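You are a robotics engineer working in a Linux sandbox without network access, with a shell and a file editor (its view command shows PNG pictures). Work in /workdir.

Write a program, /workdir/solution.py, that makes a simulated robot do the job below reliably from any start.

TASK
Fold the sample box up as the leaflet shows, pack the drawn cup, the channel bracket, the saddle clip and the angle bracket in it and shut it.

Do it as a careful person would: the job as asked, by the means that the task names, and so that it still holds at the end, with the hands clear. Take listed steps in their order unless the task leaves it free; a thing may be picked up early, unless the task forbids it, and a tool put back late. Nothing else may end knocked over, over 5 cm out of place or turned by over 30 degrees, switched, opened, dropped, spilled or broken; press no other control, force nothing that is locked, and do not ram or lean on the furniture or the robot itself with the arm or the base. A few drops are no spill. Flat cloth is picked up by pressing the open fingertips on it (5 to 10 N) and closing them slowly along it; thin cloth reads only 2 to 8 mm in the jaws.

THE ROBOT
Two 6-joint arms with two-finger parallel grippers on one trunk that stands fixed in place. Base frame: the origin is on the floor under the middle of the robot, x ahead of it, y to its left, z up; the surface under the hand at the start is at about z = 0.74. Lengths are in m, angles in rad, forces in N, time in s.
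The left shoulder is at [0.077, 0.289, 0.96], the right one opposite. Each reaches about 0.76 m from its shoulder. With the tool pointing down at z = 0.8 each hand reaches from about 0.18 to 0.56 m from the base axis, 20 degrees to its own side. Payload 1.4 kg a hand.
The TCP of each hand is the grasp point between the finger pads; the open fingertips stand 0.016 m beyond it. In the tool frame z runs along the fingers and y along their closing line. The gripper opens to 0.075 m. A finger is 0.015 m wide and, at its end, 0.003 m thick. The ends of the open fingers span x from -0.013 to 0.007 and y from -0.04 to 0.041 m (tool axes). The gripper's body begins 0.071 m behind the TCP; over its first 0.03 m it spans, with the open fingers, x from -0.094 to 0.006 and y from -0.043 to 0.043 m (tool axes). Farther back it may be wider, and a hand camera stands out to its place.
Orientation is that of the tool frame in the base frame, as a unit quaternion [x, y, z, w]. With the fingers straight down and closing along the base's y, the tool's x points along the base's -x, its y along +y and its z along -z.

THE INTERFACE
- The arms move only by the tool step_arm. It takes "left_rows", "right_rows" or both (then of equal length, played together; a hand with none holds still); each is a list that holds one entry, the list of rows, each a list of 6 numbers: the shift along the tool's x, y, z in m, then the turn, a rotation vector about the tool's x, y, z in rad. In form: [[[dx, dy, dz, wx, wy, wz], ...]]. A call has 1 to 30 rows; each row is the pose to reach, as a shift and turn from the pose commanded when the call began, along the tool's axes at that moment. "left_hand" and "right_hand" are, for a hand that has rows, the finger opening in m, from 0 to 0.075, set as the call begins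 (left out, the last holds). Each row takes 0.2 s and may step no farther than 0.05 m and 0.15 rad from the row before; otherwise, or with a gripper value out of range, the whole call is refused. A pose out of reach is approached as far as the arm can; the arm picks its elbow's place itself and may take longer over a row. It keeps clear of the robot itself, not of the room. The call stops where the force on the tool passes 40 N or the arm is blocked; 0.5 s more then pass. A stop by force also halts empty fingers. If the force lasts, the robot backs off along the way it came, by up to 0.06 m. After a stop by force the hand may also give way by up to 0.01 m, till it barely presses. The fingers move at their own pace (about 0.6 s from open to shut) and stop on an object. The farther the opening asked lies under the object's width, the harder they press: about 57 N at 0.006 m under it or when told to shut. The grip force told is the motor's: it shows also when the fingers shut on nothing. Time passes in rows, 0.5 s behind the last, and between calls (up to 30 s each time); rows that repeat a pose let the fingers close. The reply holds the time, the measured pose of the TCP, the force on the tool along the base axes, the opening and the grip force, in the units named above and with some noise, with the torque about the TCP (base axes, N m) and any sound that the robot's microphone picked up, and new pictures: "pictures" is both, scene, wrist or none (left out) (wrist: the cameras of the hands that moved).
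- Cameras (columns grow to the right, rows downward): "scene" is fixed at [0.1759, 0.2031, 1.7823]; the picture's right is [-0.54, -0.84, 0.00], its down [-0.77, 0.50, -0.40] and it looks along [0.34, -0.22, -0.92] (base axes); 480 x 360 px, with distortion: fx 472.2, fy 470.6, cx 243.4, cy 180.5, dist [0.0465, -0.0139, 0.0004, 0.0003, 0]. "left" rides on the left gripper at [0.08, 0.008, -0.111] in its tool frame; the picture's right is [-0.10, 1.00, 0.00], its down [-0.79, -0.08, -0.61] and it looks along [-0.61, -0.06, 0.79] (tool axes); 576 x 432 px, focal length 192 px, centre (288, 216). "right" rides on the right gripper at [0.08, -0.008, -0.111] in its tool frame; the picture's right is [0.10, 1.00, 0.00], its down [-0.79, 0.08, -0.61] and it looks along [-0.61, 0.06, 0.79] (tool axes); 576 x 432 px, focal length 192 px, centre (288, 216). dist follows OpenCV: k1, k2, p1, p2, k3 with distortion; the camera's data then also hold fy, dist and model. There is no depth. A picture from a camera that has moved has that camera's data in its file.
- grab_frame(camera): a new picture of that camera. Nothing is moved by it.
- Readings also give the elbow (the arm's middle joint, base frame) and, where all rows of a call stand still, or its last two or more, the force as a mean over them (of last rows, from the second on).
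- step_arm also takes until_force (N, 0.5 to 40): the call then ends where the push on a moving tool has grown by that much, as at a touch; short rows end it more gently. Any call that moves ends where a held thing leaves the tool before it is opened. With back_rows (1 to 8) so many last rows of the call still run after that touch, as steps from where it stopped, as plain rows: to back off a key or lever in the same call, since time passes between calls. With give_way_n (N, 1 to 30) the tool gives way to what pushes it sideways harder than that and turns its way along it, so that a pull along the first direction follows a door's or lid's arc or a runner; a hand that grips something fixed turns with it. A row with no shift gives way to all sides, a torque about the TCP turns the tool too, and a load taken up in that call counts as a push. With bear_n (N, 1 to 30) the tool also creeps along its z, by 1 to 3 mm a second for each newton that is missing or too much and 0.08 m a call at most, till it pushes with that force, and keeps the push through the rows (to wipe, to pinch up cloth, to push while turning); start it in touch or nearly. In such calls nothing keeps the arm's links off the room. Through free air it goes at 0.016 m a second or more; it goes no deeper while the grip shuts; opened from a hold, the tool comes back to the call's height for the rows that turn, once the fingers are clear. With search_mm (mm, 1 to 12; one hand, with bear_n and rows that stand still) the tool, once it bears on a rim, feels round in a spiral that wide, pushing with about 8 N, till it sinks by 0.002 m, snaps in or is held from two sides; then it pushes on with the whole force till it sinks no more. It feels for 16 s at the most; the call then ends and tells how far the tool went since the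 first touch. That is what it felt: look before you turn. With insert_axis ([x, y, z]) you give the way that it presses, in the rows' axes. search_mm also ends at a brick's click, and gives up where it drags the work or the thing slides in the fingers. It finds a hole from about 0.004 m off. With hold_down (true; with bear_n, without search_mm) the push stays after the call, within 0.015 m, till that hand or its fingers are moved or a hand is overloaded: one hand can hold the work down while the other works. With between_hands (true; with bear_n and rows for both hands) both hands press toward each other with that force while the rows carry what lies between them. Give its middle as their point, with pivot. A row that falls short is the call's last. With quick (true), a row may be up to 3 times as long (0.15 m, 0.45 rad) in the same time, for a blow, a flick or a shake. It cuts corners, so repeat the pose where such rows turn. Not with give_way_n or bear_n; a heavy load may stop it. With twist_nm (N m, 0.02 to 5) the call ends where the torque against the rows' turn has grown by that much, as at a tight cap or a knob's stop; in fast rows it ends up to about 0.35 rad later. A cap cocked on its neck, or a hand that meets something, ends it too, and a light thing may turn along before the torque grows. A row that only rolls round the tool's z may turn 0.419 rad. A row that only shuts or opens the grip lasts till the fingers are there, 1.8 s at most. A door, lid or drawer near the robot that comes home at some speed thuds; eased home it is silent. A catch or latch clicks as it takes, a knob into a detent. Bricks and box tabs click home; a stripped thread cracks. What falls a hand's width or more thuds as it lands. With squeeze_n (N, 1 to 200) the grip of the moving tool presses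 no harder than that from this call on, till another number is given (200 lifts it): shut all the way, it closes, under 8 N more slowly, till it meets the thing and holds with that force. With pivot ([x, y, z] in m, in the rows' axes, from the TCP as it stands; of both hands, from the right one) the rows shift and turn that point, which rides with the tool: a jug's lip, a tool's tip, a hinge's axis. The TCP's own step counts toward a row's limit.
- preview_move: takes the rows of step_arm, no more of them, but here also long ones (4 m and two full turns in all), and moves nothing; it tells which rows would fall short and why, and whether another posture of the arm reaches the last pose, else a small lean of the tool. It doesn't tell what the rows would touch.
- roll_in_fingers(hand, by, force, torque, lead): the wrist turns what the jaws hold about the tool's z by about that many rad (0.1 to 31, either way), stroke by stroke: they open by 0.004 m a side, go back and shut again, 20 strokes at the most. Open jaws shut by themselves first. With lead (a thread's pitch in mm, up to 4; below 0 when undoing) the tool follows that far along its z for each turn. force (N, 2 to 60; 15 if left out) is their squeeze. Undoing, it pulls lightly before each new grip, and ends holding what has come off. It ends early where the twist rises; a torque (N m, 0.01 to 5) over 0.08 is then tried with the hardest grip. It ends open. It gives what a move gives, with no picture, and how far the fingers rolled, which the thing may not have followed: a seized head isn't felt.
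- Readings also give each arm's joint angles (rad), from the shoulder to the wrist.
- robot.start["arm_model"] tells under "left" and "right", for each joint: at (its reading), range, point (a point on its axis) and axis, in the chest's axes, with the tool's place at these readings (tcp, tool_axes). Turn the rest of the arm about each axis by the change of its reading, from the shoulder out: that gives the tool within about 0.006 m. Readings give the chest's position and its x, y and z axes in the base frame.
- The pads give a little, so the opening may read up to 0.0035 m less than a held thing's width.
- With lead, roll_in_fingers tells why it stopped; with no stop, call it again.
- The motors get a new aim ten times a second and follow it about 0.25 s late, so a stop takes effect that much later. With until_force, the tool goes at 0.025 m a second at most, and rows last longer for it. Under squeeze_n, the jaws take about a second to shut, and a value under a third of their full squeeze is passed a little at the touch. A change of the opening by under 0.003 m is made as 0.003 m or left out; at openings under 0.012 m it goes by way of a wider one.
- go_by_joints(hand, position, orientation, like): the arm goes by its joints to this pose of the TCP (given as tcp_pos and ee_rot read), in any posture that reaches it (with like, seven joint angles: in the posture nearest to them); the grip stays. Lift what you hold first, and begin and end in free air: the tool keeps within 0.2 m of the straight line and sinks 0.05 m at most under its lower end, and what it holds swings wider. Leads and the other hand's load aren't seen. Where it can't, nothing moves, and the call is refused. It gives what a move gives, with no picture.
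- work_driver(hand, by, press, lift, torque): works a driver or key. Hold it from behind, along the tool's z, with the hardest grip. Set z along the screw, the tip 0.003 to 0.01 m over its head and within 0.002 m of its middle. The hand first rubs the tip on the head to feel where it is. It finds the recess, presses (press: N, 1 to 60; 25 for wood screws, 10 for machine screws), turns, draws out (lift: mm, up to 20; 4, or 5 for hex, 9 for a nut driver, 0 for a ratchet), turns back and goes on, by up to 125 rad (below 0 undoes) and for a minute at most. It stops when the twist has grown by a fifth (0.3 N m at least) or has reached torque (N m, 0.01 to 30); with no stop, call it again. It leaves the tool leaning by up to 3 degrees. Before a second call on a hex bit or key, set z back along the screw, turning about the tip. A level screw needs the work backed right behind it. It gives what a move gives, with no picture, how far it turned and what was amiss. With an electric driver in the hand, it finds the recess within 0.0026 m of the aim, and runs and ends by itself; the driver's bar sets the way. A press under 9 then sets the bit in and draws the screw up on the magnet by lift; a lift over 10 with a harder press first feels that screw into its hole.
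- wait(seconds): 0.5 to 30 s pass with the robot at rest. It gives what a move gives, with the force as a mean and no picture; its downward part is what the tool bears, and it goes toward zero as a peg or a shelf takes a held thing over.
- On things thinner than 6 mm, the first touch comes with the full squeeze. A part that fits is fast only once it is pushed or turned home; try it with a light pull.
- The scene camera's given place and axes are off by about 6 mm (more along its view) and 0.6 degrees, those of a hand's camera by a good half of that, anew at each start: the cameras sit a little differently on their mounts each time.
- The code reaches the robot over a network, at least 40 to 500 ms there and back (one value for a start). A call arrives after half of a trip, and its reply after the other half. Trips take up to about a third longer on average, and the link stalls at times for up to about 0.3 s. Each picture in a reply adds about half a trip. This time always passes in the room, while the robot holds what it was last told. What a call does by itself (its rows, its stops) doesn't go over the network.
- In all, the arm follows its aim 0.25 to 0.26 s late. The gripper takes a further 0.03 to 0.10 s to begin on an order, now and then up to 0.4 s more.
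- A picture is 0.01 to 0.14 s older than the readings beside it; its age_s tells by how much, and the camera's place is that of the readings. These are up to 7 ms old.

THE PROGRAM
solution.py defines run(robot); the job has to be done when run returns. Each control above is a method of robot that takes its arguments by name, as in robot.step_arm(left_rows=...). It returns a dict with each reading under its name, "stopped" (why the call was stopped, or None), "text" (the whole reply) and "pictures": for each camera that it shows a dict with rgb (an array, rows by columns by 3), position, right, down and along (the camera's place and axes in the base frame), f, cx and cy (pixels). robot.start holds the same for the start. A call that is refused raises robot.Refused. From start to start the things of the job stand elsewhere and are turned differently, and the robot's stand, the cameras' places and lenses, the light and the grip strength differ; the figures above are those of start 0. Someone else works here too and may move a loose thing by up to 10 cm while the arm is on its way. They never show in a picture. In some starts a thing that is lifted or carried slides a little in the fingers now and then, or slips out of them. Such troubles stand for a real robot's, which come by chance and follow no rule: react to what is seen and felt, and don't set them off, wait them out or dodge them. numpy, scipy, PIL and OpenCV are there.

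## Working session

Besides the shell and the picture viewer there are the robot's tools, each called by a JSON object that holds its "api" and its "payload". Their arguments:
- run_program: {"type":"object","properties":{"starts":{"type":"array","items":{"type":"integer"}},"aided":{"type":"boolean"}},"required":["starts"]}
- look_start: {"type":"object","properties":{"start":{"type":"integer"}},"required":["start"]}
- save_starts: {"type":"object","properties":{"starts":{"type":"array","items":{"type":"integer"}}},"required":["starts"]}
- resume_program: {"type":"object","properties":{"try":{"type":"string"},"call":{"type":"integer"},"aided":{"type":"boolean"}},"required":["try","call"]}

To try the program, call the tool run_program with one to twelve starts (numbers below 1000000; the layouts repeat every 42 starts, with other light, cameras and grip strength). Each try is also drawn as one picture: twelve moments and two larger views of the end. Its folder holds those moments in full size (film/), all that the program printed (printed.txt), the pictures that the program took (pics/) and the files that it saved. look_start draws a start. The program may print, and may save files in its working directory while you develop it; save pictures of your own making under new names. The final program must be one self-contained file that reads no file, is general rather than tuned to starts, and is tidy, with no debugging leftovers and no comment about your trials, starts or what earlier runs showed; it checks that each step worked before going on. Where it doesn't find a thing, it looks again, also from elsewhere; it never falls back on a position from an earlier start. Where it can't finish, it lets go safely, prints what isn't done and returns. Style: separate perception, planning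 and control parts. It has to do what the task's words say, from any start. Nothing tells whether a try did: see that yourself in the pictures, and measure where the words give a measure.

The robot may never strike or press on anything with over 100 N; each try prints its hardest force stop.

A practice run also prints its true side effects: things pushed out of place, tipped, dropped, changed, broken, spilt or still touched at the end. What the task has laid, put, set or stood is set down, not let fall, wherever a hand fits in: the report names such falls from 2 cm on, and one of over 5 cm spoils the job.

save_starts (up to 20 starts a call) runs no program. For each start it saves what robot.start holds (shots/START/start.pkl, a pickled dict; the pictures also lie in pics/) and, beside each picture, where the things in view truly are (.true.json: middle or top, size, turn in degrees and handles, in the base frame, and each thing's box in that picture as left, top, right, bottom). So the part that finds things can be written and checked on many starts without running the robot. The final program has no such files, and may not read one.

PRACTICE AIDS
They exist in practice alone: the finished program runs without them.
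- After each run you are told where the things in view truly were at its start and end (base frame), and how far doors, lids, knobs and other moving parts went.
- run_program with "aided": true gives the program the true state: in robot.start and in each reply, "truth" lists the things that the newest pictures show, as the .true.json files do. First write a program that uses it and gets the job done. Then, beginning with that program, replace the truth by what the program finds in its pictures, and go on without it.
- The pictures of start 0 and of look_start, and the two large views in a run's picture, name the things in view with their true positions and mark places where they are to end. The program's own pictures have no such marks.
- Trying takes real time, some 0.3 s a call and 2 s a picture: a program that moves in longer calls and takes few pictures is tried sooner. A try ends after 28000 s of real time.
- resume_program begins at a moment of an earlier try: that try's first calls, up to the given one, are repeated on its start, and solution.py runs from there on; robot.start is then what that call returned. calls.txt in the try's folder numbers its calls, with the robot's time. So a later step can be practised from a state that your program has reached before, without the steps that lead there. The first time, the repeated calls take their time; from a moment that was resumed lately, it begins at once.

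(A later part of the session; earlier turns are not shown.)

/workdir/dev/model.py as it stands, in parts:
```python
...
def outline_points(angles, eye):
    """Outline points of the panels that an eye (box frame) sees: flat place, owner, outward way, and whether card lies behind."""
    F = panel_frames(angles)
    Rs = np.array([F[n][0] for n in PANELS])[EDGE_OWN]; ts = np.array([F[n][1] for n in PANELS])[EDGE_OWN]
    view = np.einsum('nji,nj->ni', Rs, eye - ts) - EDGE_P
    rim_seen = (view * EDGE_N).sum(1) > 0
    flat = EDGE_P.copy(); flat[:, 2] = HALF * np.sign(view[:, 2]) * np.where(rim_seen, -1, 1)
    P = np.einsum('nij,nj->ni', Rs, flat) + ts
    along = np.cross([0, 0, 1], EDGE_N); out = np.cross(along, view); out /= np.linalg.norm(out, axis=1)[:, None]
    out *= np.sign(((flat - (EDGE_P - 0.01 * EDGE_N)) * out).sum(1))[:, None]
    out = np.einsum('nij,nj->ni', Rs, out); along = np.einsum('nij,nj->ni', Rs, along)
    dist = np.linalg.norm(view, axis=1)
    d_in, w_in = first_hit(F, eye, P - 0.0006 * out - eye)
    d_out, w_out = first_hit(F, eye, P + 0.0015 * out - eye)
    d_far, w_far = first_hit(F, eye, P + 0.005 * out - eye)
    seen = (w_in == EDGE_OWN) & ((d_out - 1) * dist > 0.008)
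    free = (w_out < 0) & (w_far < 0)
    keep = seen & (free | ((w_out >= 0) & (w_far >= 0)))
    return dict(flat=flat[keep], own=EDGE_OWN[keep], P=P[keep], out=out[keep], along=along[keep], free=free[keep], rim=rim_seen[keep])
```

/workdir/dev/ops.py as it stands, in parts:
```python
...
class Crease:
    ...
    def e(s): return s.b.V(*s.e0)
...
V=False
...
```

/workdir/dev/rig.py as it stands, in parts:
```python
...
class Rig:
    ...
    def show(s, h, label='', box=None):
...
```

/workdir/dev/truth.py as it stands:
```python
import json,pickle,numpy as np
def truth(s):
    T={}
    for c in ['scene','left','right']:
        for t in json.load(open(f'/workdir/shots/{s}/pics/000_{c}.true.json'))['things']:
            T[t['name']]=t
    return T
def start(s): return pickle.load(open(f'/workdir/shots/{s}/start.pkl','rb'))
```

View /workdir/tmp/a.png

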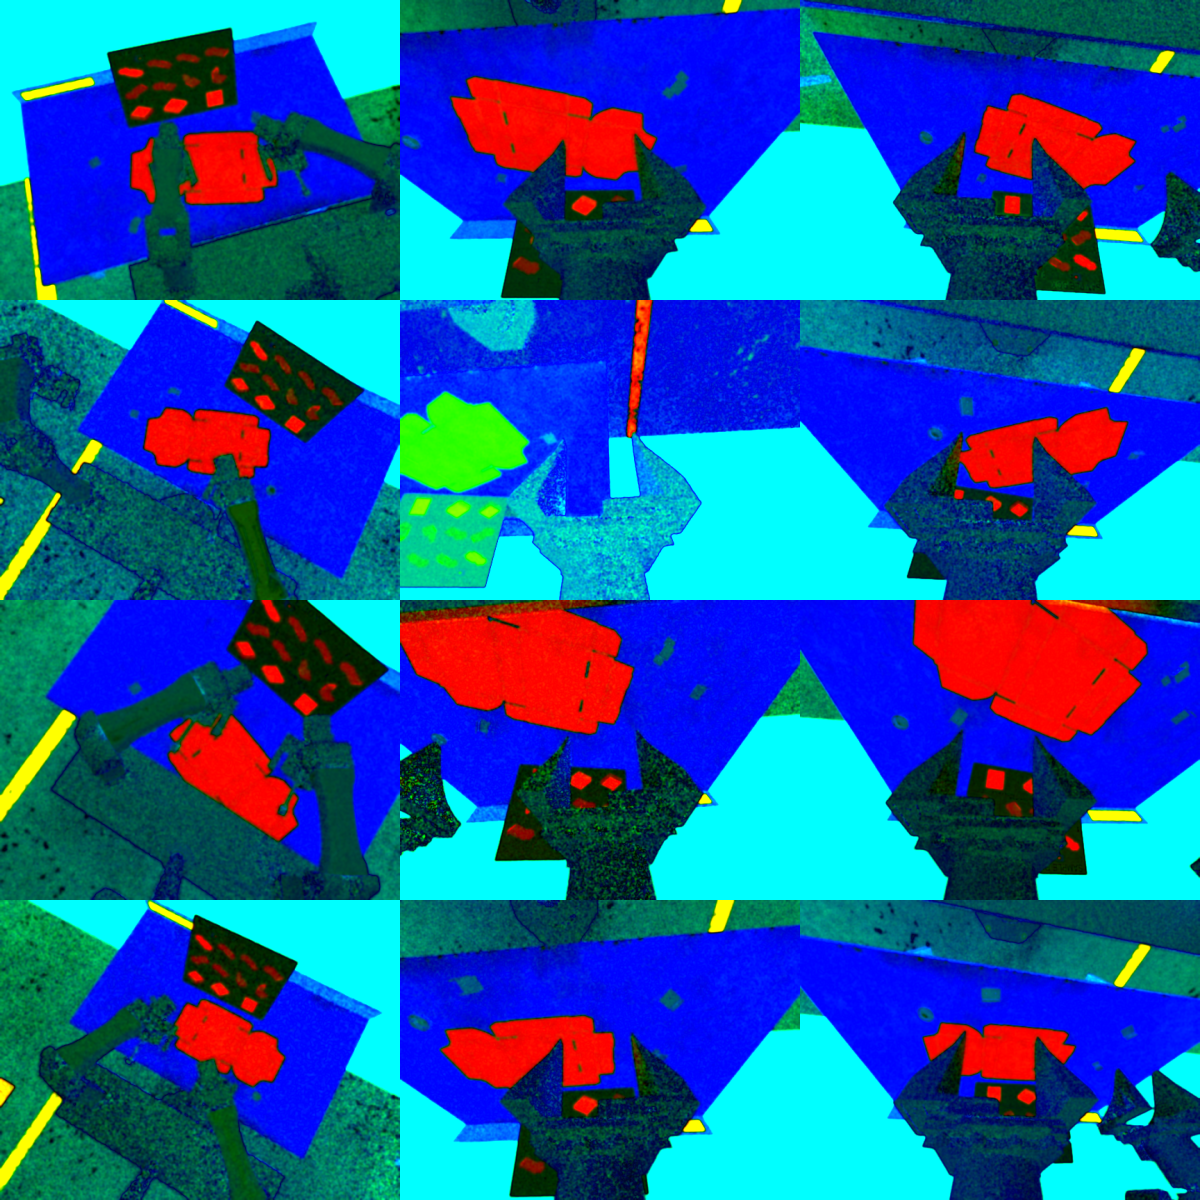

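```bash
mkdir -p /workdir/src; cd /workdir/src
cat > s0_head.py <<'E'
"""Folds the sample box, packs the four sheet-metal parts in it and shuts it.

Models      the arm, the hand, the box and the parts as plain geometry
Perception  finds table, box and parts in the pictures, and calibrates the arms on the flat blank
Control     moves the soft arms to poses and pushes with set forces
Planning    chooses places, grips and paths
Job         the steps, each of which looks, acts and checks

Lengths are in m and angles in rad, except that places on the box are in mm and its folds in degrees.
"""
import copy
import itertools

import cv2
import numpy as np
from scipy.spatial.transform import Rotation

TABLE = 0.74
UP = np.array([0.0, 0.0, 1.0])
rad = np.radians


class Trouble(Exception):
    """A step did not come out as it should."""


def unit(v):
    return np.asarray(v, float) / np.linalg.norm(v)


def rotation(vector):
    return cv2.Rodrigues(np.asarray(vector, float))[0]


def turn_between(R0, R1):
    """Rotation vector, in the axes of R0, that leads to R1."""
    return Rotation.from_matrix(R0.T @ R1).as_rotvec()


def rx(a):
    return rotation((a, 0, 0))


def ry(a):
    return rotation((0, a, 0))


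def rz(a):
    return rotation((0, 0, a))


def frame(z, x):
    """Tool axes with the fingers along z and the camera's side as near to x as can be."""
    z = unit(z)
    x = unit(np.asarray(x, float) - z * np.dot(x, z))
    return np.column_stack([x, np.cross(z, x), z])


def heading(a):
    return np.array([np.cos(a), np.sin(a), 0.0])


def wrap(a, period=2 * np.pi):
    return (a + period / 2) % period - period / 2


E
cat > s1_arm.py <<'E'
# ======================================================================================== models: arm and hand

SIDE = {'left': 1, 'right': -1}
JOINT_LOW = np.array([-2.583, -1.536, 0.035, -1.536, 0.035, -2.059])
JOINT_HIGH = np.array([3.019, 2.059, 3.054, 1.536, 3.107, 2.059])
UPPER_ARM = 0.264
FOREARM = np.array([0.245, 0.0, 0.06])
WRIST = 0.074
HAND = np.array([0.044, 0.0, 0.1663])
TIP = np.array([0.0, 0.0, 0.016])
DOWN = frame((0, 0, -1), (-1, 0, 0))
FULL_GAP = 0.075


def shoulder(hand):
    return np.array([0.06, 0.3 * SIDE[hand], 0.96])


def ball_row(a, b, count, radius):
    return [(*p, radius) for p in np.linspace(a, b, count)]


PALM_BALLS = np.array(ball_row((-0.044, 0, -0.182), (-0.044, 0, -0.11), 4, 0.032)
                      + [(x, y, -0.09, 0.018) for x in (-0.08, -0.056, -0.032, -0.008) for y in (-0.03, 0, 0.03)])
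CAMERA_BALLS = np.array(ball_row((-0.005, 0, -0.138), (0.065, 0, -0.135), 5, 0.01) + [(0.09, 0, -0.133, 0.024)])
FINGER_BALLS = np.array([(-2, 1.5, -2, 2.5), (3, 1.5, -2, 2.5), (2, 2, -10, 4), (-7, 2, -10, 4), (0, 3, -20, 6), (-13, 3, -20, 6),
                         (-2, 6, -35, 8), (-15, 6, -35, 8), (-26, 4, -35, 7), (-4, 9, -52, 11), (-23, 9, -52, 11), (-42, 7, -52, 9),
                         (-7, 14, -71, 15), (-32, 14, -71, 15), (-57, 12, -71, 13), (-80, 10, -76, 12)]) / 1000


def hand_balls(tips, R, gap):
    """Spheres (x, y, z, radius) that cover a gripper whose fingertips are at tips; those of its camera come last."""
    finger = FINGER_BALLS + (0, gap / 2, 0, 0)
    balls = np.vstack([finger, finger * (1, -1, 1, 1), PALM_BALLS, CAMERA_BALLS])
    return np.c_[tips + balls[:, :3] @ R.T, balls[:, 3]]


def balls_apart(a, b):
    return (np.linalg.norm(a[:, None, :3] - b[None, :, :3], axis=2) - a[:, None, 3] - b[None, :, 3]).min()


def trunk_gap(balls):
    """Room between the spheres and the shelf that carries the arms."""
    outside = np.maximum(abs(balls[:, :3] - (0.03, 0, 0.868)) - (0.13, 0.48, 0.025), 0)
    return (np.linalg.norm(outside, axis=1) - balls[:, 3]).min()


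class Posture:
    """An arm at given joint angles: the TCP's pose p, R and each joint's pivot and axis."""

    def __init__(self, hand, q):
        s = SIDE[hand]
        turned = rz(-s * q[0])
        upper = turned @ ry(q[1])
        self.fore = upper @ ry(q[2] - np.pi / 2)
        self.wrist = self.fore @ ry(q[3] - np.pi / 2)
        leant = self.wrist @ rx(s * (q[4] - np.pi / 2))
        first = shoulder(hand) + 0.02 * turned[:, 0]
        elbow = first + UPPER_ARM * upper[:, 2]
        wrist = elbow + self.fore @ FOREARM
        cross = wrist - WRIST * self.wrist[:, 2]
        self.R = leant @ rz(s * q[5]) @ DOWN
        self.p = cross + self.R @ HAND
        self.pivots = np.array([shoulder(hand), first, elbow, wrist, cross, cross])
        self.axes = np.array([-s * UP, *[turned[:, 1]] * 3, s * self.wrist[:, 0], s * leant[:, 2]])

    def jacobian(self, place):
        """How a place that rides on the tool shifts, and the tool turns, with each joint."""
        return np.vstack([np.cross(self.axes, place - self.pivots).T, self.axes.T])

    def weight_torque(self):
        torque = np.zeros(6)
        for mass, place, joints in ((1.225, self.pivots[2], 2), (0.725, self.pivots[3], 3), (0.635, self.pivots[4], 4),
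                                    (0.7, self.p + self.R @ (-0.04, 0, -0.09), 6)):
            torque[:joints] -= 9.81 * mass * self.jacobian(place)[2, :joints]
        return torque

    def balls(self, gap):
        """Spheres that cover the arm from the elbow on."""
        _, _, elbow, wrist, cross, _ = self.pivots
        links = (ball_row(elbow + self.fore @ (0.02, 0, 0.06), wrist, 7, 0.04)
                 + ball_row(wrist - 0.012 * self.axes[3], wrist + 0.012 * self.axes[3], 2, 0.04)
                 + ball_row(wrist + self.wrist @ (0.045, 0, -0.03), cross + 0.062 * self.wrist[:, 0], 3, 0.036))
        return np.vstack([links, hand_balls(self.p + self.R @ TIP, self.R, gap)])


def joints_for(hand, p, R):
    """Joint angles for a pose of the TCP, and the slack (rad) that is left to the nearest limit: below 0 if out of reach."""
    s = SIDE[hand]
    cross = p - R @ HAND - shoulder(hand)
    yaw = np.arctan2(cross[1], cross[0])
    M = rz(-yaw) @ R @ DOWN.T
    lean, pitch, roll = np.arcsin(np.clip(-M[1, 2], -1, 1)), np.arctan2(M[0, 2], M[2, 2]), np.arctan2(M[1, 0], M[1, 1])
    out, up = np.hypot(*cross[:2]) - 0.02 + WRIST * np.sin(pitch), cross[2] + WRIST * np.cos(pitch)
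    span, fore = np.hypot(out, up), np.linalg.norm(FOREARM)
    bend = np.arccos(np.clip((span ** 2 - UPPER_ARM ** 2 - fore ** 2) / (2 * UPPER_ARM * fore), -1, 1))
    q1 = np.arctan2(out, up) - np.arctan2(fore * np.sin(bend), UPPER_ARM + fore * np.cos(bend))
    q2 = bend + np.arctan2(FOREARM[2], FOREARM[0])
    q = np.array([-s * yaw, q1, q2, pitch + np.pi - q1 - q2, s * lean + np.pi / 2, s * roll])
    return q, min((q - JOINT_LOW).min(), (JOINT_HIGH - q).min(), 10 * (UPPER_ARM + fore - span))


E
cat > s2_box.py <<'E'
# ======================================================================================== models: box
# The box's axes: x leads away from the robot, y from the front wall to the lid, z up. With the lid on the robot's right they are mirrored.

CARD = 0.003
ENDS = {'near': -1, 'far': 1}


def cut_blank():
    """name: (parent, a point of the crease, its axis, outline counter-clockwise) for each panel of the flat blank."""
    def both_halves(*half):
        return [*half, *[(-x, y) for x, y in half[::-1]]]

    panels = {'base': (None, (0, 0), (0, 0), both_halves((86.6, -81.6), (86.6, 81.6))),
              'front': ('base', (0, -81.6), (-1, 0), both_halves((86.6, -132.6), (86.6, -81.6))),
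              'rim': ('front', (0, -132.6), (-1, 0), both_halves((83.4, -139.4), (83.4, -132.6))),
              'inner': ('rim', (0, -139.4), (-1, 0), both_halves((80.3, -186), (83.3, -139.4))),
              'back': ('base', (0, 81.6), (1, 0), both_halves((86.6, 81.6), (86.6, 132.7))),
              'lid': ('back', (0, 132.7), (1, 0), both_halves((82.1, 132.7), (82.1, 285.7))),
              'flap': ('lid', (0, 285.7), (1, 0), both_halves((77, 285.7), (65, 328.5)))}
    for end, s in ENDS.items():
        def half(*points):
            return [(s * x, y) for x, y in points][::s]

        side = end + ' side'
        panels[side] = ('base', (s * 86.6, 0), (0, -s), half((86.6, -78.2), (137.6, -78.2), (137.6, 78.2), (86.6, 78.2)))
        panels[end + ' front ear'] = (side, (0, -78.2), (-1, 0), half((89.6, -136.5), (125.5, -136.5), (135.5, -117), (135.5, -78.2), (89.6, -78.2)))
        panels[end + ' back ear'] = (side, (0, 78.2), (1, 0), half((89.6, 78.2), (135.5, 78.2), (135.5, 116), (125.5, 135.5), (89.6, 135.5)))
        panels[end + ' wing'] = ('lid', (s * 82.1, 0), (0, -s),
                                 half((82.1, 139.5), (90, 140.5), (100, 147), (110, 159), (125, 186), (125, 263), (82.1, 279.5)))
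    return panels


class Panel:
    def __init__(self, name, parent, pivot, axis, outline):
        self.name, self.parent = name, parent
        self.pivot, self.axis = np.array([*pivot, 0]) / 1000, np.array([*axis, 0.0])
        self.outline = np.array(outline, float) / 1000
        sides = np.roll(self.outline, -1, 0) - self.outline
        outward = np.c_[sides[:, 1], -sides[:, 0]] / np.linalg.norm(sides, axis=1)[:, None]
        self.normals = np.vstack([np.c_[outward, np.zeros(len(sides))], UP, -UP])
        self.limits = np.r_[(outward * self.outline).sum(1), CARD / 2, CARD / 2]

    def outside(self, points):
        """How far points, in the flat blank, lie outside the panel."""
        beyond = points @ self.normals.T - self.limits
        return np.hypot(np.maximum(beyond[:, :-2].max(1), 0), np.maximum(beyond[:, -2:].max(1), 0))


PANELS = [Panel(name, *entry) for name, entry in cut_blank().items()]
NUMBER = {panel.name: i for i, panel in enumerate(PANELS)}


def carried_by(name):
    """Which panels turn with this panel's crease."""
    carried = np.zeros(len(PANELS), bool)
    for i, panel in enumerate(PANELS):
        carried[i] = panel.name == name or (panel.parent is not None and carried[NUMBER[panel.parent]])
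    return carried


CARRIED = np.array([carried_by(panel.name) for panel in PANELS])


def sample_edges(step=0.005):
    """Points along all panel edges: place, outward way, panel, and whether the card is cut there rather than creased."""
    rows = []
    for i, panel in enumerate(PANELS):
        joined = [other for other in PANELS if other.parent == panel.name or other.name == panel.parent]
        for a, b, outward in zip(panel.outline, np.roll(panel.outline, -1, 0), panel.normals):
            count = max(1, int(np.linalg.norm(b - a) / step))
            for share in (np.arange(count) + 0.5) / count:
                place = np.r_[a + (b - a) * share, 0]
                on_tab = panel.name == 'inner' and place[1] < -0.185 and 0.031 < abs(place[0]) < 0.064
                creased = any(other.outside((place + 0.001 * outward)[None])[0] == 0 for other in joined)
                rows.append((place + 0.0033 * on_tab * outward, outward, i, not creased))
    return [np.array(column) for column in zip(*rows)]


def sample_faces(step=0.008):
    grid = np.array([(x, y, 0) for x in np.arange(-0.14, 0.14, step) for y in np.arange(-0.19, 0.33, step)])
    within = np.array([panel.outside(grid) == 0 for panel in PANELS])
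    return grid[within.any(0)], within.argmax(0)[within.any(0)]


EDGE_PLACE, EDGE_OUTWARD, EDGE_PANEL, EDGE_CUT = sample_edges()
FACE_PLACE, FACE_PANEL = sample_faces()


class Box:
    """The box as it stands: the middle of its base, its yaw, the side of its lid (1 left, -1 right) and its folds."""

    def __init__(self, middle, yaw, mirror, folds=None):
        self.middle, self.yaw, self.mirror = np.array([middle[0], middle[1], TABLE]), yaw, mirror
        self.folds = dict(folds or {panel.name: 0.0 for panel in PANELS})

    def changed(self, middle=None, yaw=None, folds=None):
        return Box(self.middle if middle is None else middle, self.yaw if yaw is None else yaw, self.mirror, {**self.folds, **(folds or {})})

    @property
    def axes(self):
        return rz(self.yaw) * (1, self.mirror, 1)

    def at(self, x, y, z):
        return self.middle + self.way(x, y, z) / 1000

    def way(self, x, y, z):
        return self.axes @ (x, y, z)

    def tool(self, z, x):
        return frame(self.way(*z), self.way(*x))

    def local(self, place):
        return (place - self.middle) @ self.axes * 1000

    def frames(self):
        """For each panel the matrix and shift that take it from the flat blank to its place in the room."""
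        turns, shifts = [self.axes], [self.at(0, 0, 1.5)]
        for panel in PANELS[1:]:
            parent = NUMBER[panel.parent]
            turns.append(turns[parent] @ rotation(panel.axis * rad(self.folds[panel.name])))
            shifts.append(shifts[parent] + (turns[parent] - turns[-1]) @ panel.pivot)
        return np.array(turns), np.array(shifts)

    def faces(self):
        turns, shifts = self.frames()
        return np.einsum('nij,nj->ni', turns[FACE_PANEL], FACE_PLACE) + shifts[FACE_PANEL]

    def gap_to(self, balls):
        return min((panel.outside((balls[:, :3] - shift) @ turn) - balls[:, 3]).min() for panel, turn, shift in zip(PANELS, *self.frames()))

    def first_hit(self, eye, rays):
        """For each ray the distance, in ray lengths, and the number of the first panel that it meets (-1 for none)."""
        depth, which = np.full(len(rays), np.inf), np.full(len(rays), -1)
        for i, (panel, turn, shift) in enumerate(zip(PANELS, *self.frames())):
            normals = panel.normals @ turn.T
            slope = normals @ rays.T + 1e-12
            crossing = (panel.limits - normals @ (eye - shift))[:, None] / slope
            enter, leave = np.where(slope < 0, crossing, -np.inf).max(0), np.where(slope > 0, crossing, np.inf).min(0)
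            hit = (0 < enter) & (enter < leave) & (enter < depth)
            depth[hit], which[hit] = enter[hit], i
        return depth, which


E
cat > s3_view.py <<'E'
# ======================================================================================== perception: pictures

CARD_TINT = np.array([0.69, 0.03])


def tints(rgb):
    """How red against blue, and how green, each pixel is, whatever its brightness."""
    r, g, b = np.moveaxis(np.log(rgb + 8), -1, 0)
    return r - b, g - (r + b) / 2


def table_tint(pictures):
    """A camera's colour cast: the common bluish tint that has the card's tint at its known distance."""
    rgb = np.vstack([cv2.blur(picture, (3, 3))[::2, ::2].reshape(-1, 3) for picture in pictures]).astype(np.float32)
    red, green = tints(rgb[rgb.max(1) > 70])
    counts, reds, greens = np.histogram2d(red, green, (170, 30), ((-0.7, 1.0), (-0.1, 0.2)))
    counts = cv2.GaussianBlur(counts, (0, 0), 3, sigmaY=2) ** 0.5
    di, dj = np.round(CARD_TINT * 100).astype(int)
    score = counts[:62, :-dj] * (counts[di:di + 62, dj:] + 0.1)
    i, j = np.unravel_index(score.argmax(), score.shape)
    return np.array([reds[i], greens[j]]) + 0.005


def ramp(x, low, high):
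    return np.clip((x - low) / (high - low), 0, 1)


def pick(image, pixels, beyond=0.0):
    """The image's values at pixel places that have any shape."""
    grid = np.clip(pixels, -9, 9999).astype(np.float32).reshape(-1, max(1, pixels.shape[-2]), 2)
    if not grid.size:
        return np.zeros(pixels.shape[:-1] + image.shape[2:])
    values = cv2.remap(image, grid, None, cv2.INTER_LINEAR, borderValue=(beyond,) * 4)
    return values.reshape(pixels.shape[:-1] + image.shape[2:])


class View:
    """A picture with its camera's pose (eye, R) and with what each pixel seems to show."""

    def __init__(self, camera, shot, joints, tint):
        self.camera, self.joints, self.wobble = camera, joints, np.zeros(6)
        self.told = np.array(shot['position'], float), np.column_stack([shot['right'], shot['down'], shot['along']])
        self.eye, self.R = self.told
        self.focal, self.centre = np.array([shot['f'], shot.get('fy', shot['f'])]), np.array([shot['cx'], shot['cy']]) - 0.5
        self.rgb = shot['rgb']
        if shot.get('dist') is not None:
            matrix = np.vstack([np.c_[np.diag(self.focal), self.centre], (0, 0, 1)])
            self.rgb = cv2.undistort(self.rgb, matrix, np.array(shot['dist'], float))
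        rgb = cv2.GaussianBlur(self.rgb.astype(np.float32), (0, 0), 0.7)
        red, green = tints(cv2.GaussianBlur(rgb, (0, 0), 0.7))
        self.hue = ((red - tint[0]) / CARD_TINT[0]).astype(np.float32)
        plain = ramp(abs(green - tint[1] - CARD_TINT[1] * self.hue), 0.13, 0.07)
        self.bright = rgb.mean(2)
        self.card = (ramp(self.hue, 0.62, 0.8) * plain * ramp(self.bright, 12, 24)).astype(np.float32)
        self.table = (ramp(self.hue, 0.3, 0.15) * plain * ramp(self.bright, 25, 45)).astype(np.float32)
        not_card = rgb[..., 2] + 8 - (rgb[..., 0] + 8) * np.exp(-tint[0] - CARD_TINT[0])
        self.layers = np.dstack([self.card, self.table, not_card, np.log(self.bright + 8)]).astype(np.float32)
        self.free = np.ones_like(self.card)

    def mask(self, balls):
        """Marks the pixels in which the robot, given as spheres, is in the way."""
        rows, columns = self.card.shape
        rays = self.rays(np.dstack(np.meshgrid(np.arange(1.5, columns, 4), np.arange(1.5, rows, 4))))
        to_ball = balls[:, :3] - self.eye
        cosine = np.sqrt(np.maximum(1 - ((balls[:, 3] + 0.004) / np.linalg.norm(to_ball, axis=1)) ** 2, 0))
        hidden = (rays @ (to_ball / np.linalg.norm(to_ball, axis=1)[:, None]).T > cosine).any(2)
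        hidden = cv2.resize(hidden.astype(np.uint8), (columns, rows), interpolation=cv2.INTER_NEAREST)
        surely_work = cv2.erode(((self.card + self.table > 0.8) & (self.bright > 50)).astype(np.uint8), np.ones((7, 7)))
        self.free = ((hidden == 0) | (surely_work == 1)).astype(np.float32)

    def rays(self, pixels):
        flat = (pixels - self.centre) / self.focal
        rays = np.concatenate([flat, np.ones_like(flat[..., :1])], -1) @ self.R.T
        return rays / np.linalg.norm(rays, axis=-1, keepdims=True)

    def project(self, places):
        seen = (places - self.eye) @ self.R
        depth = seen[..., 2:]
        return np.where(depth > 0.02, self.centre + self.focal * seen[..., :2] / np.maximum(depth, 0.02), -999)

    def pixel_slope(self, places, normals):
        """How fast each place's pixel moves along its normal in the picture when the place moves in the room."""
        seen = (places - self.eye) @ self.R
        scaled = normals * self.focal / seen[:, 2:]
        return np.c_[scaled, -(scaled * seen[:, :2]).sum(1) / seen[:, 2]] @ self.R.T


class Calibration:
    """How the true arms and cameras differ from their readings: joint offsets, flex under weight, and camera mounts."""
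    PARTS = {'left': slice(0, 12), 'right': slice(12, 24), 'scene': slice(24, 30), 'flex': slice(30, 36)}
    FLEX = np.array([0.0, 0.0016, 0.003, 0.004, 0.004, 0.0])
    SPREAD = np.r_[([0.03] * 6 + [0.003] * 3 + [0.005] * 3) * 2, [0.008] * 3, [0.01] * 3, 1e-6, 0.001, 0.002, 0.01, 0.01, 0.01]

    def __init__(self):
        self.values = np.zeros(36)

    def joint_error(self, hand, q):
        return self.values[self.PARTS[hand]][:6] + (self.FLEX + self.values[self.PARTS['flex']]) * Posture(hand, q).weight_torque()

    def place(self, view):
        """Puts the view's camera where it truly was. Returns how it shifts and turns with the values, and with the view's own wobble."""
        eye, R = view.told
        part = self.PARTS[view.camera]
        own, slope = self.values[part], np.zeros((6, 36))
        if view.camera == 'scene':
            wobble_slope = np.eye(6) * 0.3
            own = own + wobble_slope @ view.wobble
            view.eye, view.R = eye + own[:3], rotation(own[3:]) @ R
            slope[:, part] = np.eye(6)
            return slope, wobble_slope
        read = Posture(view.camera, view.joints)
        true = Posture(view.camera, view.joints + self.joint_error(view.camera, view.joints) + view.wobble)
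        view.eye = true.p + true.R @ (read.R.T @ (eye - read.p) + own[6:9])
        view.R = true.R @ rotation(own[9:]) @ read.R.T @ R
        jacobian = true.jacobian(view.eye)
        slope[:, part] = np.c_[jacobian, np.kron(np.eye(2), true.R)]
        slope[:, self.PARTS['flex']] = jacobian * read.weight_torque()
        return slope, jacobian


E
cat > s4_boxfit.py <<'E'
# ======================================================================================== perception: box

class BoxEdges:
    """The box's outline as a view should show it, each point with the best edge that the picture has within reach (pixels)."""

    def __init__(self, view, box, reach, panels=None):
        turns, shifts = box.frames()
        keep = np.arange(len(EDGE_PANEL)) if panels is None else np.flatnonzero(panels[EDGE_PANEL])
        turn = turns[EDGE_PANEL[keep]]
        middle = np.einsum('nij,nj->ni', turn, EDGE_PLACE[keep]) + shifts[EDGE_PANEL[keep]]
        shown = pick(view.free, view.project(middle)) > 0.99
        keep, turn, middle = keep[shown], turn[shown], middle[shown]
        outward, sight = np.einsum('nij,nj->ni', turn, EDGE_OUTWARD[keep]), view.eye - middle
        distance = np.linalg.norm(sight, axis=1)
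        rim_shown = (sight * outward).sum(1) > 0
        lift = turn[:, :, 2] * (np.sign((sight * turn[:, :, 2]).sum(1)) * np.where(rim_shown, -CARD, CARD) / 2)[:, None]
        place, along = middle + lift, np.cross(turn[:, :, 2], outward)
        across = np.cross(along, sight)
        across *= (np.sign((across * (lift + 0.01 * outward)).sum(1)) / np.linalg.norm(across, axis=1))[:, None]
        probes = np.vstack([place + offset * across for offset in (-0.0006, 0.0015, 0.005)])
        depth, which = (a.reshape(3, -1) for a in box.first_hit(view.eye, probes - view.eye))
        on_table = (which[1:] < 0).all(0)
        seen = (which[0] == EDGE_PANEL[keep]) & ((depth[1] - 1) * distance > 0.008) & (on_table | (which[1:] >= 0).all(0))
        dark_rim = EDGE_CUT[keep] & ((sight * outward).sum(1) > 0.3 * distance)

        self.place, self.panel, self.on_table = place[seen], EDGE_PANEL[keep][seen], on_table[seen]
        self.pixel = view.project(self.place)
        tangent = view.project(self.place + 0.001 * along[seen]) - self.pixel
        length = np.linalg.norm(tangent, axis=1) + 1e-9
        tangent /= length[:, None]
        self.normal = tangent[:, ::-1] * (1, -1)
        self.normal *= np.sign(((view.project(self.place + 0.001 * across[seen]) - self.pixel) * self.normal).sum(1))[:, None]
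        self.offset, self.strength, known = self.search(view, tangent, dark_rim[seen], int(reach))
        self.weight = np.minimum(length, 1) * known * np.where(self.on_table, 1, 0.6)

    def search(self, view, tangent, dark_rim, reach):
        steps = np.arange(-reach - 6, reach + 7)
        line = self.pixel[:, None] + self.normal[:, None] * steps[:, None]
        card, table, not_card, light = np.moveaxis(sum(pick(view.layers, line + k * tangent[:, None]) for k in (-2, 0, 2)) / 3, -1, 0)
        free = pick(view.free, line)

        def at(values, shift):
            return values[:, 6 + shift:values.shape[1] - 6 + shift]

        card_within = np.maximum(at(card, -2), at(card, -5)) * (1 - at(table, -3))
        silhouette = (at(not_card, 1) - at(not_card, -1)) / (0.5 * np.maximum(at(not_card, 3), 0) + 12) * card_within * (1 - at(card, 3))
        step = at(light, 1) - at(light, -1)
        shading = np.where(dark_rim[:, None], step / 0.3, abs(step) / 0.15) * at(card, 3) * (1 - at(table, -2))
        strength = np.maximum(np.where(self.on_table[:, None], silhouette, shading), 0) * at(free, 3) * at(free, -3)
        best = (strength * np.exp(-0.5 * (steps[6:-6] / reach) ** 2))[:, 1:-1].argmax(1) + 1
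        before, peak, after = (strength[np.arange(len(best)), best + k] for k in (-1, 0, 1))
        offset = best - reach + np.clip(0.5 * (before - after) / np.minimum(before - 2 * peak + after, -1e-6), -1, 1)
        return offset, np.minimum(peak, 1), free[:, reach + 3:reach + 10].min(1) > 0.99

    def agreement(self, blur):
        return ramp(self.strength, 0.15, 0.6) * np.exp(-0.5 * (self.offset / blur) ** 2)


def box_score(views, box, panels=None, blur=3.0):
    """Grows with each outline point that the pictures bear out and falls with each that they do not."""
    edges = [BoxEdges(view, box, 2 * blur + 1, panels) for view in views]
    return sum(e.weight @ (e.agreement(blur) - 0.4) for e in edges)


def box_quality(views, box, panels=None):
    """The share of the outline in sight that the pictures bear out, and how much of it is in sight."""
    edges = [BoxEdges(view, box, 4, panels) for view in views]
    amount = sum(e.weight.sum() for e in edges)
    return sum(e.weight @ e.agreement(1.8) for e in edges) / (amount + 1), amount


def search_box(views, box, radius, yaws):
    """The place within radius, and the yaw, at which most of the box's card falls on card in the pictures."""
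    cell = 0.004
    faces = (box.faces() - box.middle) @ rz(box.yaw)
    levels = np.round(faces[:, 2] / 0.02).astype(int)
    span, reach = int(np.hypot(*faces[:, :2].T).max() / cell) + 2, int(radius / cell)
    offsets = np.arange(-span - reach, span + reach + 1) * cell
    grid = box.middle + np.stack([*np.meshgrid(offsets, offsets, indexing='ij'), np.zeros((len(offsets),) * 2)], -1)
    maps = {level: sum(pick((2 * view.card - 1) * view.free * ramp(view.bright + 40 * view.card, 30, 50), view.project(grid + 0.02 * level * UP))
                       for view in views).astype(np.float32) for level in np.unique(levels)}
    best = (-np.inf, box)
    for yaw in yaws:
        cells = np.round((faces @ rz(yaw).T)[:, :2] / cell).astype(int) + span
        score = 0
        for level, evidence in maps.items():
            stamp = np.zeros((2 * span + 1,) * 2, np.float32)
            np.add.at(stamp, tuple(cells[levels == level].T), 1)
            score = score + cv2.matchTemplate(evidence, cv2.blur(stamp, (3, 3)), cv2.TM_CCORR)
        if score.max() > best[0]:
            shift = (np.array(np.unravel_index(score.argmax(), score.shape)) - reach) * cell
            best = (score.max(), box.changed(box.middle[:2] + shift, yaw))
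    return best[1]


def search_folds(views, box, ranges):
    """Tries all combinations of the given folds, {panel: angles}, and keeps the one that fits the pictures best."""
    panels = CARRIED[[NUMBER[name] for name in ranges]].any(0)
    tries = [box.changed(folds=dict(zip(ranges, angles))) for angles in itertools.product(*ranges.values())]
    return max(tries, key=lambda guess: box_score(views, guess, panels))


def fit_box(views, box, calibration, reaches, shift=0.005, folds=None, wobble=0.004, panels=None, calibrate=False):
    """Least squares on the outline for the box's pose and folds, each view's wobble and, if asked, the calibration.

    shift (m), folds ({panel: degrees}) and wobble (rad) tell how far each is expected to be off.
    """
    names = [panel.name for panel in PANELS]
    spread = np.r_[shift, shift, shift / 0.15, [rad((folds or {}).get(name, 1.0 if box.folds[name] else 0.3)) for name in names],
                   Calibration.SPREAD * (1 if calibrate else 1e-4), np.full(6 * len(views), wobble)]
    first = 3 + len(names)
    change = np.r_[np.zeros(first), calibration.values * calibrate, np.concatenate([view.wobble for view in views])]
    for reach in reaches:
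        turns, shifts = box.frames()
        axes = np.array([turn @ panel.axis for panel, turn in zip(PANELS, turns)]) * box.mirror
        pivots = np.array([turn @ panel.pivot for panel, turn in zip(PANELS, turns)]) + shifts
        blocks = []
        for i, view in enumerate(views):
            by_calibration, by_wobble = calibration.place(view)
            edges = BoxEdges(view, box, reach, panels)
            good = (edges.strength > 0.25) & (edges.weight > 0)
            place = edges.place[good]
            slope = view.pixel_slope(place, edges.normal[good])
            by_camera = -np.c_[slope, np.cross(place - view.eye, slope)]
            by_folds = (np.cross(axes, place[:, None] - pivots) * slope[:, None]).sum(2) * CARRIED.T[edges.panel[good]]
            rows = np.c_[slope[:, :2], np.cross(place - box.middle, slope)[:, 2], by_folds, by_camera @ by_calibration, by_camera @ by_wobble]
            columns = np.r_[:first + 36, first + 36 + 6 * i + np.arange(6)]
            blocks.append((rows, columns, edges.offset[good], (edges.weight * edges.strength)[good]))
        step = np.zeros(len(spread))
        for scale in np.array([0.6, 0.4, 0.25, 0.2]) * reach:
            normal, right = np.diag(spread ** -2), -change / spread ** 2
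            for rows, columns, offset, weight in blocks:
                weighted = rows.T * (weight / (1 + ((offset - rows @ step[columns]) / scale) ** 2) / max(1.0, scale) ** 2)
                normal[np.ix_(columns, columns)] += weighted @ rows
                right[columns] += weighted @ offset
            step = np.linalg.solve(normal, right)
        change += step
        box = box.changed(box.middle[:2] + step[:2], box.yaw + step[2],
                          {name: box.folds[name] + np.degrees(turn) for name, turn in zip(names, step[3:first]) if box.folds[name] or name in (folds or {})})
        calibration.values += step[first:first + 36] * calibrate
        for view, wobbled in zip(views, step[first + 36:].reshape(-1, 6)):
            view.wobble = view.wobble + wobbled
            calibration.place(view)
    return box


E
cd ..; cat > tmp/t1.py <<'E'
import glob,time
for f in sorted(glob.glob('src/s[0-4]*.py')): exec(open(f).read())
exec(open('dev/truth.py').read())
np.set_printoptions(precision=3,suppress=True,linewidth=160)
out=[]
for n in range(42):
    s=start(n); T=truth(n)['sample box']; t0=time.time()
    q={h:np.delete(s[h+'_joint angles'],2) for h in SIDE}; cal=Calibration(); V=[]
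    for c,shot in s['pictures'].items():
        v=View(c,shot,q.get(c),table_tint([shot['rgb']])); cal.place(v)
        v.mask(np.vstack([Posture(h,q[h]).balls(0.075)[:-6 if h==c else None] for h in SIDE])); V.append(v)
    b=search_box(V,Box((0.4,0),0,1),0.3,rad(np.arange(-180,180,5)))
    t1=time.time()
    sc=[v for v in V if v.camera=='scene']
    b2=fit_box(sc,b,cal,(12,8,5,3),shift=0.03)
    out.append((n,np.round((b.middle[:2]-T['centre'][:2])*1000),round(np.degrees(wrap(b.yaw-rad(T['yaw'])))),np.round((b2.middle[:2]-T['centre'][:2])*1000),round(np.degrees(wrap(b2.yaw-rad(T['yaw']))),1),np.round(box_quality(sc,b2),2)))
    if n%6==0 or abs(out[-1][2])>8 or out[-1][-1][0]<0.7: print(*out[-1],round(t1-t0,1),round(time.time()-t1,2))
E
python3 tmp/t1.py
```

```text
0 [-2.  4.] 2 [10.  4.] 0.6 [ 0.93 63.16] 0.4 0.02
6 [3. 1.] -1 [ 2. -5.] -0.4 [ 0.9  70.21] 0.4 0.03
11 [-12. -11.] -2 [-4. 21.] -0.5 [ 0.43 67.4 ] 0.4 0.03
12 [-7.  7.] 0 [ 8. 10.] -0.3 [ 0.88 48.86] 0.3 0.02
18 [-19. -18.] -2 [ -8. -29.] -0.2 [ 0.86 61.53] 0.4 0.02
24 [-28.   5.] -2 [ 4. -3.] -0.0 [ 0.78 61.72] 0.3 0.03
25 [-13.   0.] 6 [-11.   3.] 1.1 [ 0.68 63.71] 0.3 0.02
30 [-28.   0.] -3 [-24.  -2.] -0.5 [  0.71 114.6 ] 0.4 0.04
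36 [-20.   3.] -1 [-13.   7.] -0.0 [ 0.81 85.98] 0.4 0.04
```

```bash
cd /workdir/src
cat > s7_control.py <<'E'
# ======================================================================================== control

JOINT_LAG = np.array([0.004, 0.013, 0.010, 0.009, 0.008, 0.007])
JOINT_STIFFNESS = np.array([80.0, 80, 80, 10, 10, 10])
COMMAND_LOW, COMMAND_HIGH = np.maximum(JOINT_LOW + 0.01, (-9, -9, 0.38, -9, -9, -9)), JOINT_HIGH - 0.01
NO_FORCE = np.zeros(3)


class Stopped(Trouble):
    """The robot ended a move before its last row."""


class Rig:
    """Both arms and the newest readings."""

    def __init__(self, robot, calibration):
        self.robot, self.calibration, self.reading = robot, calibration, robot.start
        self.arms = {hand: Arm(self, hand) for hand in SIDE}

    def call(self, control, **arguments):
        self.reading = {**self.reading, **getattr(self.robot, control)(**arguments)}
        return self.reading

    def wait(self, seconds):
        self.call('wait', seconds=seconds)

    def move(self, ways, step=0.035, turn=0.11, gaps=None, hold=0, **options):
        """Moves arms together through their waypoints, {arm: [(place, axes) or (place, axes, force), ...]}."""
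        paths = {arm: arm.path(way, step, turn) for arm, way in ways.items()}
        length = max(map(len, paths.values())) + hold
        rows = {arm: [arm.command] for arm in paths}
        for i in range(length):
            aims = {arm: arm.aim(*path[min(i, len(path) - 1)]) for arm, path in paths.items()}
            strides = {arm: (p - rows[arm][-1][0], turn_between(rows[arm][-1][1], R)) for arm, (p, R) in aims.items()}
            pieces = 1 + int(max(max(np.linalg.norm(shift) / 0.048, np.linalg.norm(spin) / 0.14) for shift, spin in strides.values()))
            for arm, (shift, spin) in strides.items():
                p, R = rows[arm][-1]
                rows[arm] += [(p + shift * k / pieces, R @ rotation(spin * k / pieces)) for k in range(1, pieces + 1)]
        for arm, gap in (gaps or {}).items():
            arm.gap, options[arm.hand + '_hand'] = gap, float(gap)
        for first in range(1, len(rows[next(iter(rows))]), 20):
            for arm, poses in rows.items():
                p0, R0 = arm.command
                options[arm.hand + '_rows'] = [[np.r_[(p - p0) @ R0, turn_between(R0, R)].tolist() for p, R in poses[first:first + 20]]]
                arm.command = poses[first:first + 20][-1]
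            if self.call('step_arm', **options)['stopped']:
                for arm in self.arms.values():
                    arm.take_reading()
                raise Stopped(self.reading['stopped'])
            options = {name: value for name, value in options.items() if not name.endswith('_hand')}


class Arm:
    """One soft arm. Its goal is the place of a chosen point of the hand, the tool's axes and the force to push with there.

    The commands lead the goal by the joints' friction and by what the joints give under that force.
    """

    def __init__(self, rig, hand):
        self.rig, self.hand, self.point = rig, hand, TIP
        self.wobble, self.gap = np.zeros(6), self.opening
        self.take_reading()

    def take_reading(self):
        reading = self.rig.reading
        self.command = np.array(reading[self.hand + '_tcp_pos']), Rotation.from_quat(reading[self.hand + '_ee_rot']).as_matrix()
        self.goal, self.q_goal = (*self.pose(), NO_FORCE), self.joints
        self.drift, self.trim, self.anchored = np.zeros(6), np.zeros(6), False

    @property
    def other(self):
        return next(arm for arm in self.rig.arms.values() if arm is not self)

    @property
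    def joints(self):
        return np.delete(self.rig.reading[self.hand + '_joint angles'], 2)

    @property
    def opening(self):
        return self.rig.reading[self.hand + '_finger_gap']

    def joint_error(self, q):
        return self.rig.calibration.joint_error(self.hand, q) + self.wobble

    def posture(self):
        return Posture(self.hand, self.joints + self.joint_error(self.joints))

    def pose(self):
        posture = self.posture()
        return posture.p + posture.R @ self.point, posture.R

    def balls(self):
        return self.posture().balls(self.opening)

    def slack(self, p, R):
        """How far (rad) the joints stay from their limits with the chosen point at p."""
        q, slack = joints_for(self.hand, p - R @ self.point, R)
        q = q - self.joint_error(q)
        return min(slack, (q - COMMAND_LOW).min(), (COMMAND_HIGH - q).min())

    def use_point(self, point):
        p, R, force = self.goal
        self.goal, self.point = (p + R @ (point - self.point), R, force), np.asarray(point, float)

    def path(self, way, step, turn):
        path = [self.goal]
        for p, R, *push in way:
            (p0, R0, force0), force = path[-1], np.asarray(push[0], float) if push else NO_FORCE
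            spin = turn_between(R0, R)
            count = 1 + int(0.999 * max(np.linalg.norm(p - p0) / step, np.linalg.norm(spin) / turn, np.linalg.norm(force - force0) / 3))
            path += [(p0 + (p - p0) * k, R0 @ rotation(spin * k), force0 + (force - force0) * k) for k in np.arange(1, count + 1) / count]
        return path[1:]

    def aim(self, p, R, force):
        """Takes this as the goal and gives the pose to command for it."""
        q = joints_for(self.hand, p - R @ self.point, R)[0]
        give = Posture(self.hand, q).jacobian(p)[:3].T @ force / JOINT_STIFFNESS
        q = np.clip(q - self.joint_error(q), COMMAND_LOW, COMMAND_HIGH)
        self.drift = np.clip(self.drift + (q - self.q_goal) / 0.003, -1, 1)
        self.goal, self.q_goal = (p, R, force), q
        command = Posture(self.hand, np.clip(q + JOINT_LAG * self.drift + self.trim + give, COMMAND_LOW, COMMAND_HIGH))
        return command.p, command.R

    def move(self, *way, gap=None, **options):
        self.rig.move({self: way or [self.goal]}, gaps=None if gap is None else {self: gap}, **options)

    def rise(self, height, **options):
        """Stops pushing, then goes straight up."""
        p, R, _ = self.goal
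        self.move((p, R), (p + UP * height, R), **options)

    def settle(self):
        """In free air: works off what friction has left of the way to the goal."""
        for _ in range(3):
            if np.linalg.norm(self.pose()[0] - self.goal[0]) < 0.0012:
                break
            miss = self.q_goal - self.joints
            clear = abs(miss) > 0.0012
            self.trim = self.trim + np.where(clear & (miss * self.drift > 0) & (abs(self.drift) > 0.9), miss, 0)
            self.drift = np.where(clear, np.sign(miss), self.drift)
            self.move()
        self.trim = self.trim * 0.5

    def lack(self, *ways):
        """The further force along each of these ways that would bring the chosen point to its goal."""
        place, ways = self.pose()[0], np.array(ways)
        jacobian = ways @ self.posture().jacobian(place)[:3]
        return np.linalg.solve(jacobian / JOINT_STIFFNESS @ jacobian.T, ways @ (self.goal[0] - place))

    def anchor(self):
        """In free air: commands a pose outright, so that the rows that follow start from a known one."""
        p, R = self.command
        try:
            self.rig.call('go_by_joints', hand=self.hand, position=p.tolist(), orientation=Rotation.from_matrix(R).as_quat().tolist())
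        except self.rig.robot.Refused:
            return
        self.anchored = True


E
cd ..; ls runs/045_start40 runs/045_start40/pics | head -20; tail -3 runs/045_start40/calls.txt | cut -c1-200; cat runs/045_start40/pics/$(ls runs/045_start40/pics | head -1) | head -c 600
```

```text
runs/045_start40:
calls.txt
film
film.png
log.pkl
pics
printed.txt
solution.py

runs/045_start40/pics:
416_left.json
416_left.png
419_left.json
419_left.png
421_right.json
421_right.png
422_right.json
422_right.png
423_left.json
423_left.png
380 739.0 s step_arm
381 769.6 s wait
382 770.4 s step_arm
{"position": [0.2731, -0.0474, 1.0018], "right": [0.1319, 0.989, -0.0666], "down": [0.6507, -0.0357, 0.7585], "along": [0.7478, -0.1434, -0.6482], "f": 192.5, "cx": 288.0, "cy": 216.0, "age_s": 0.027}
```

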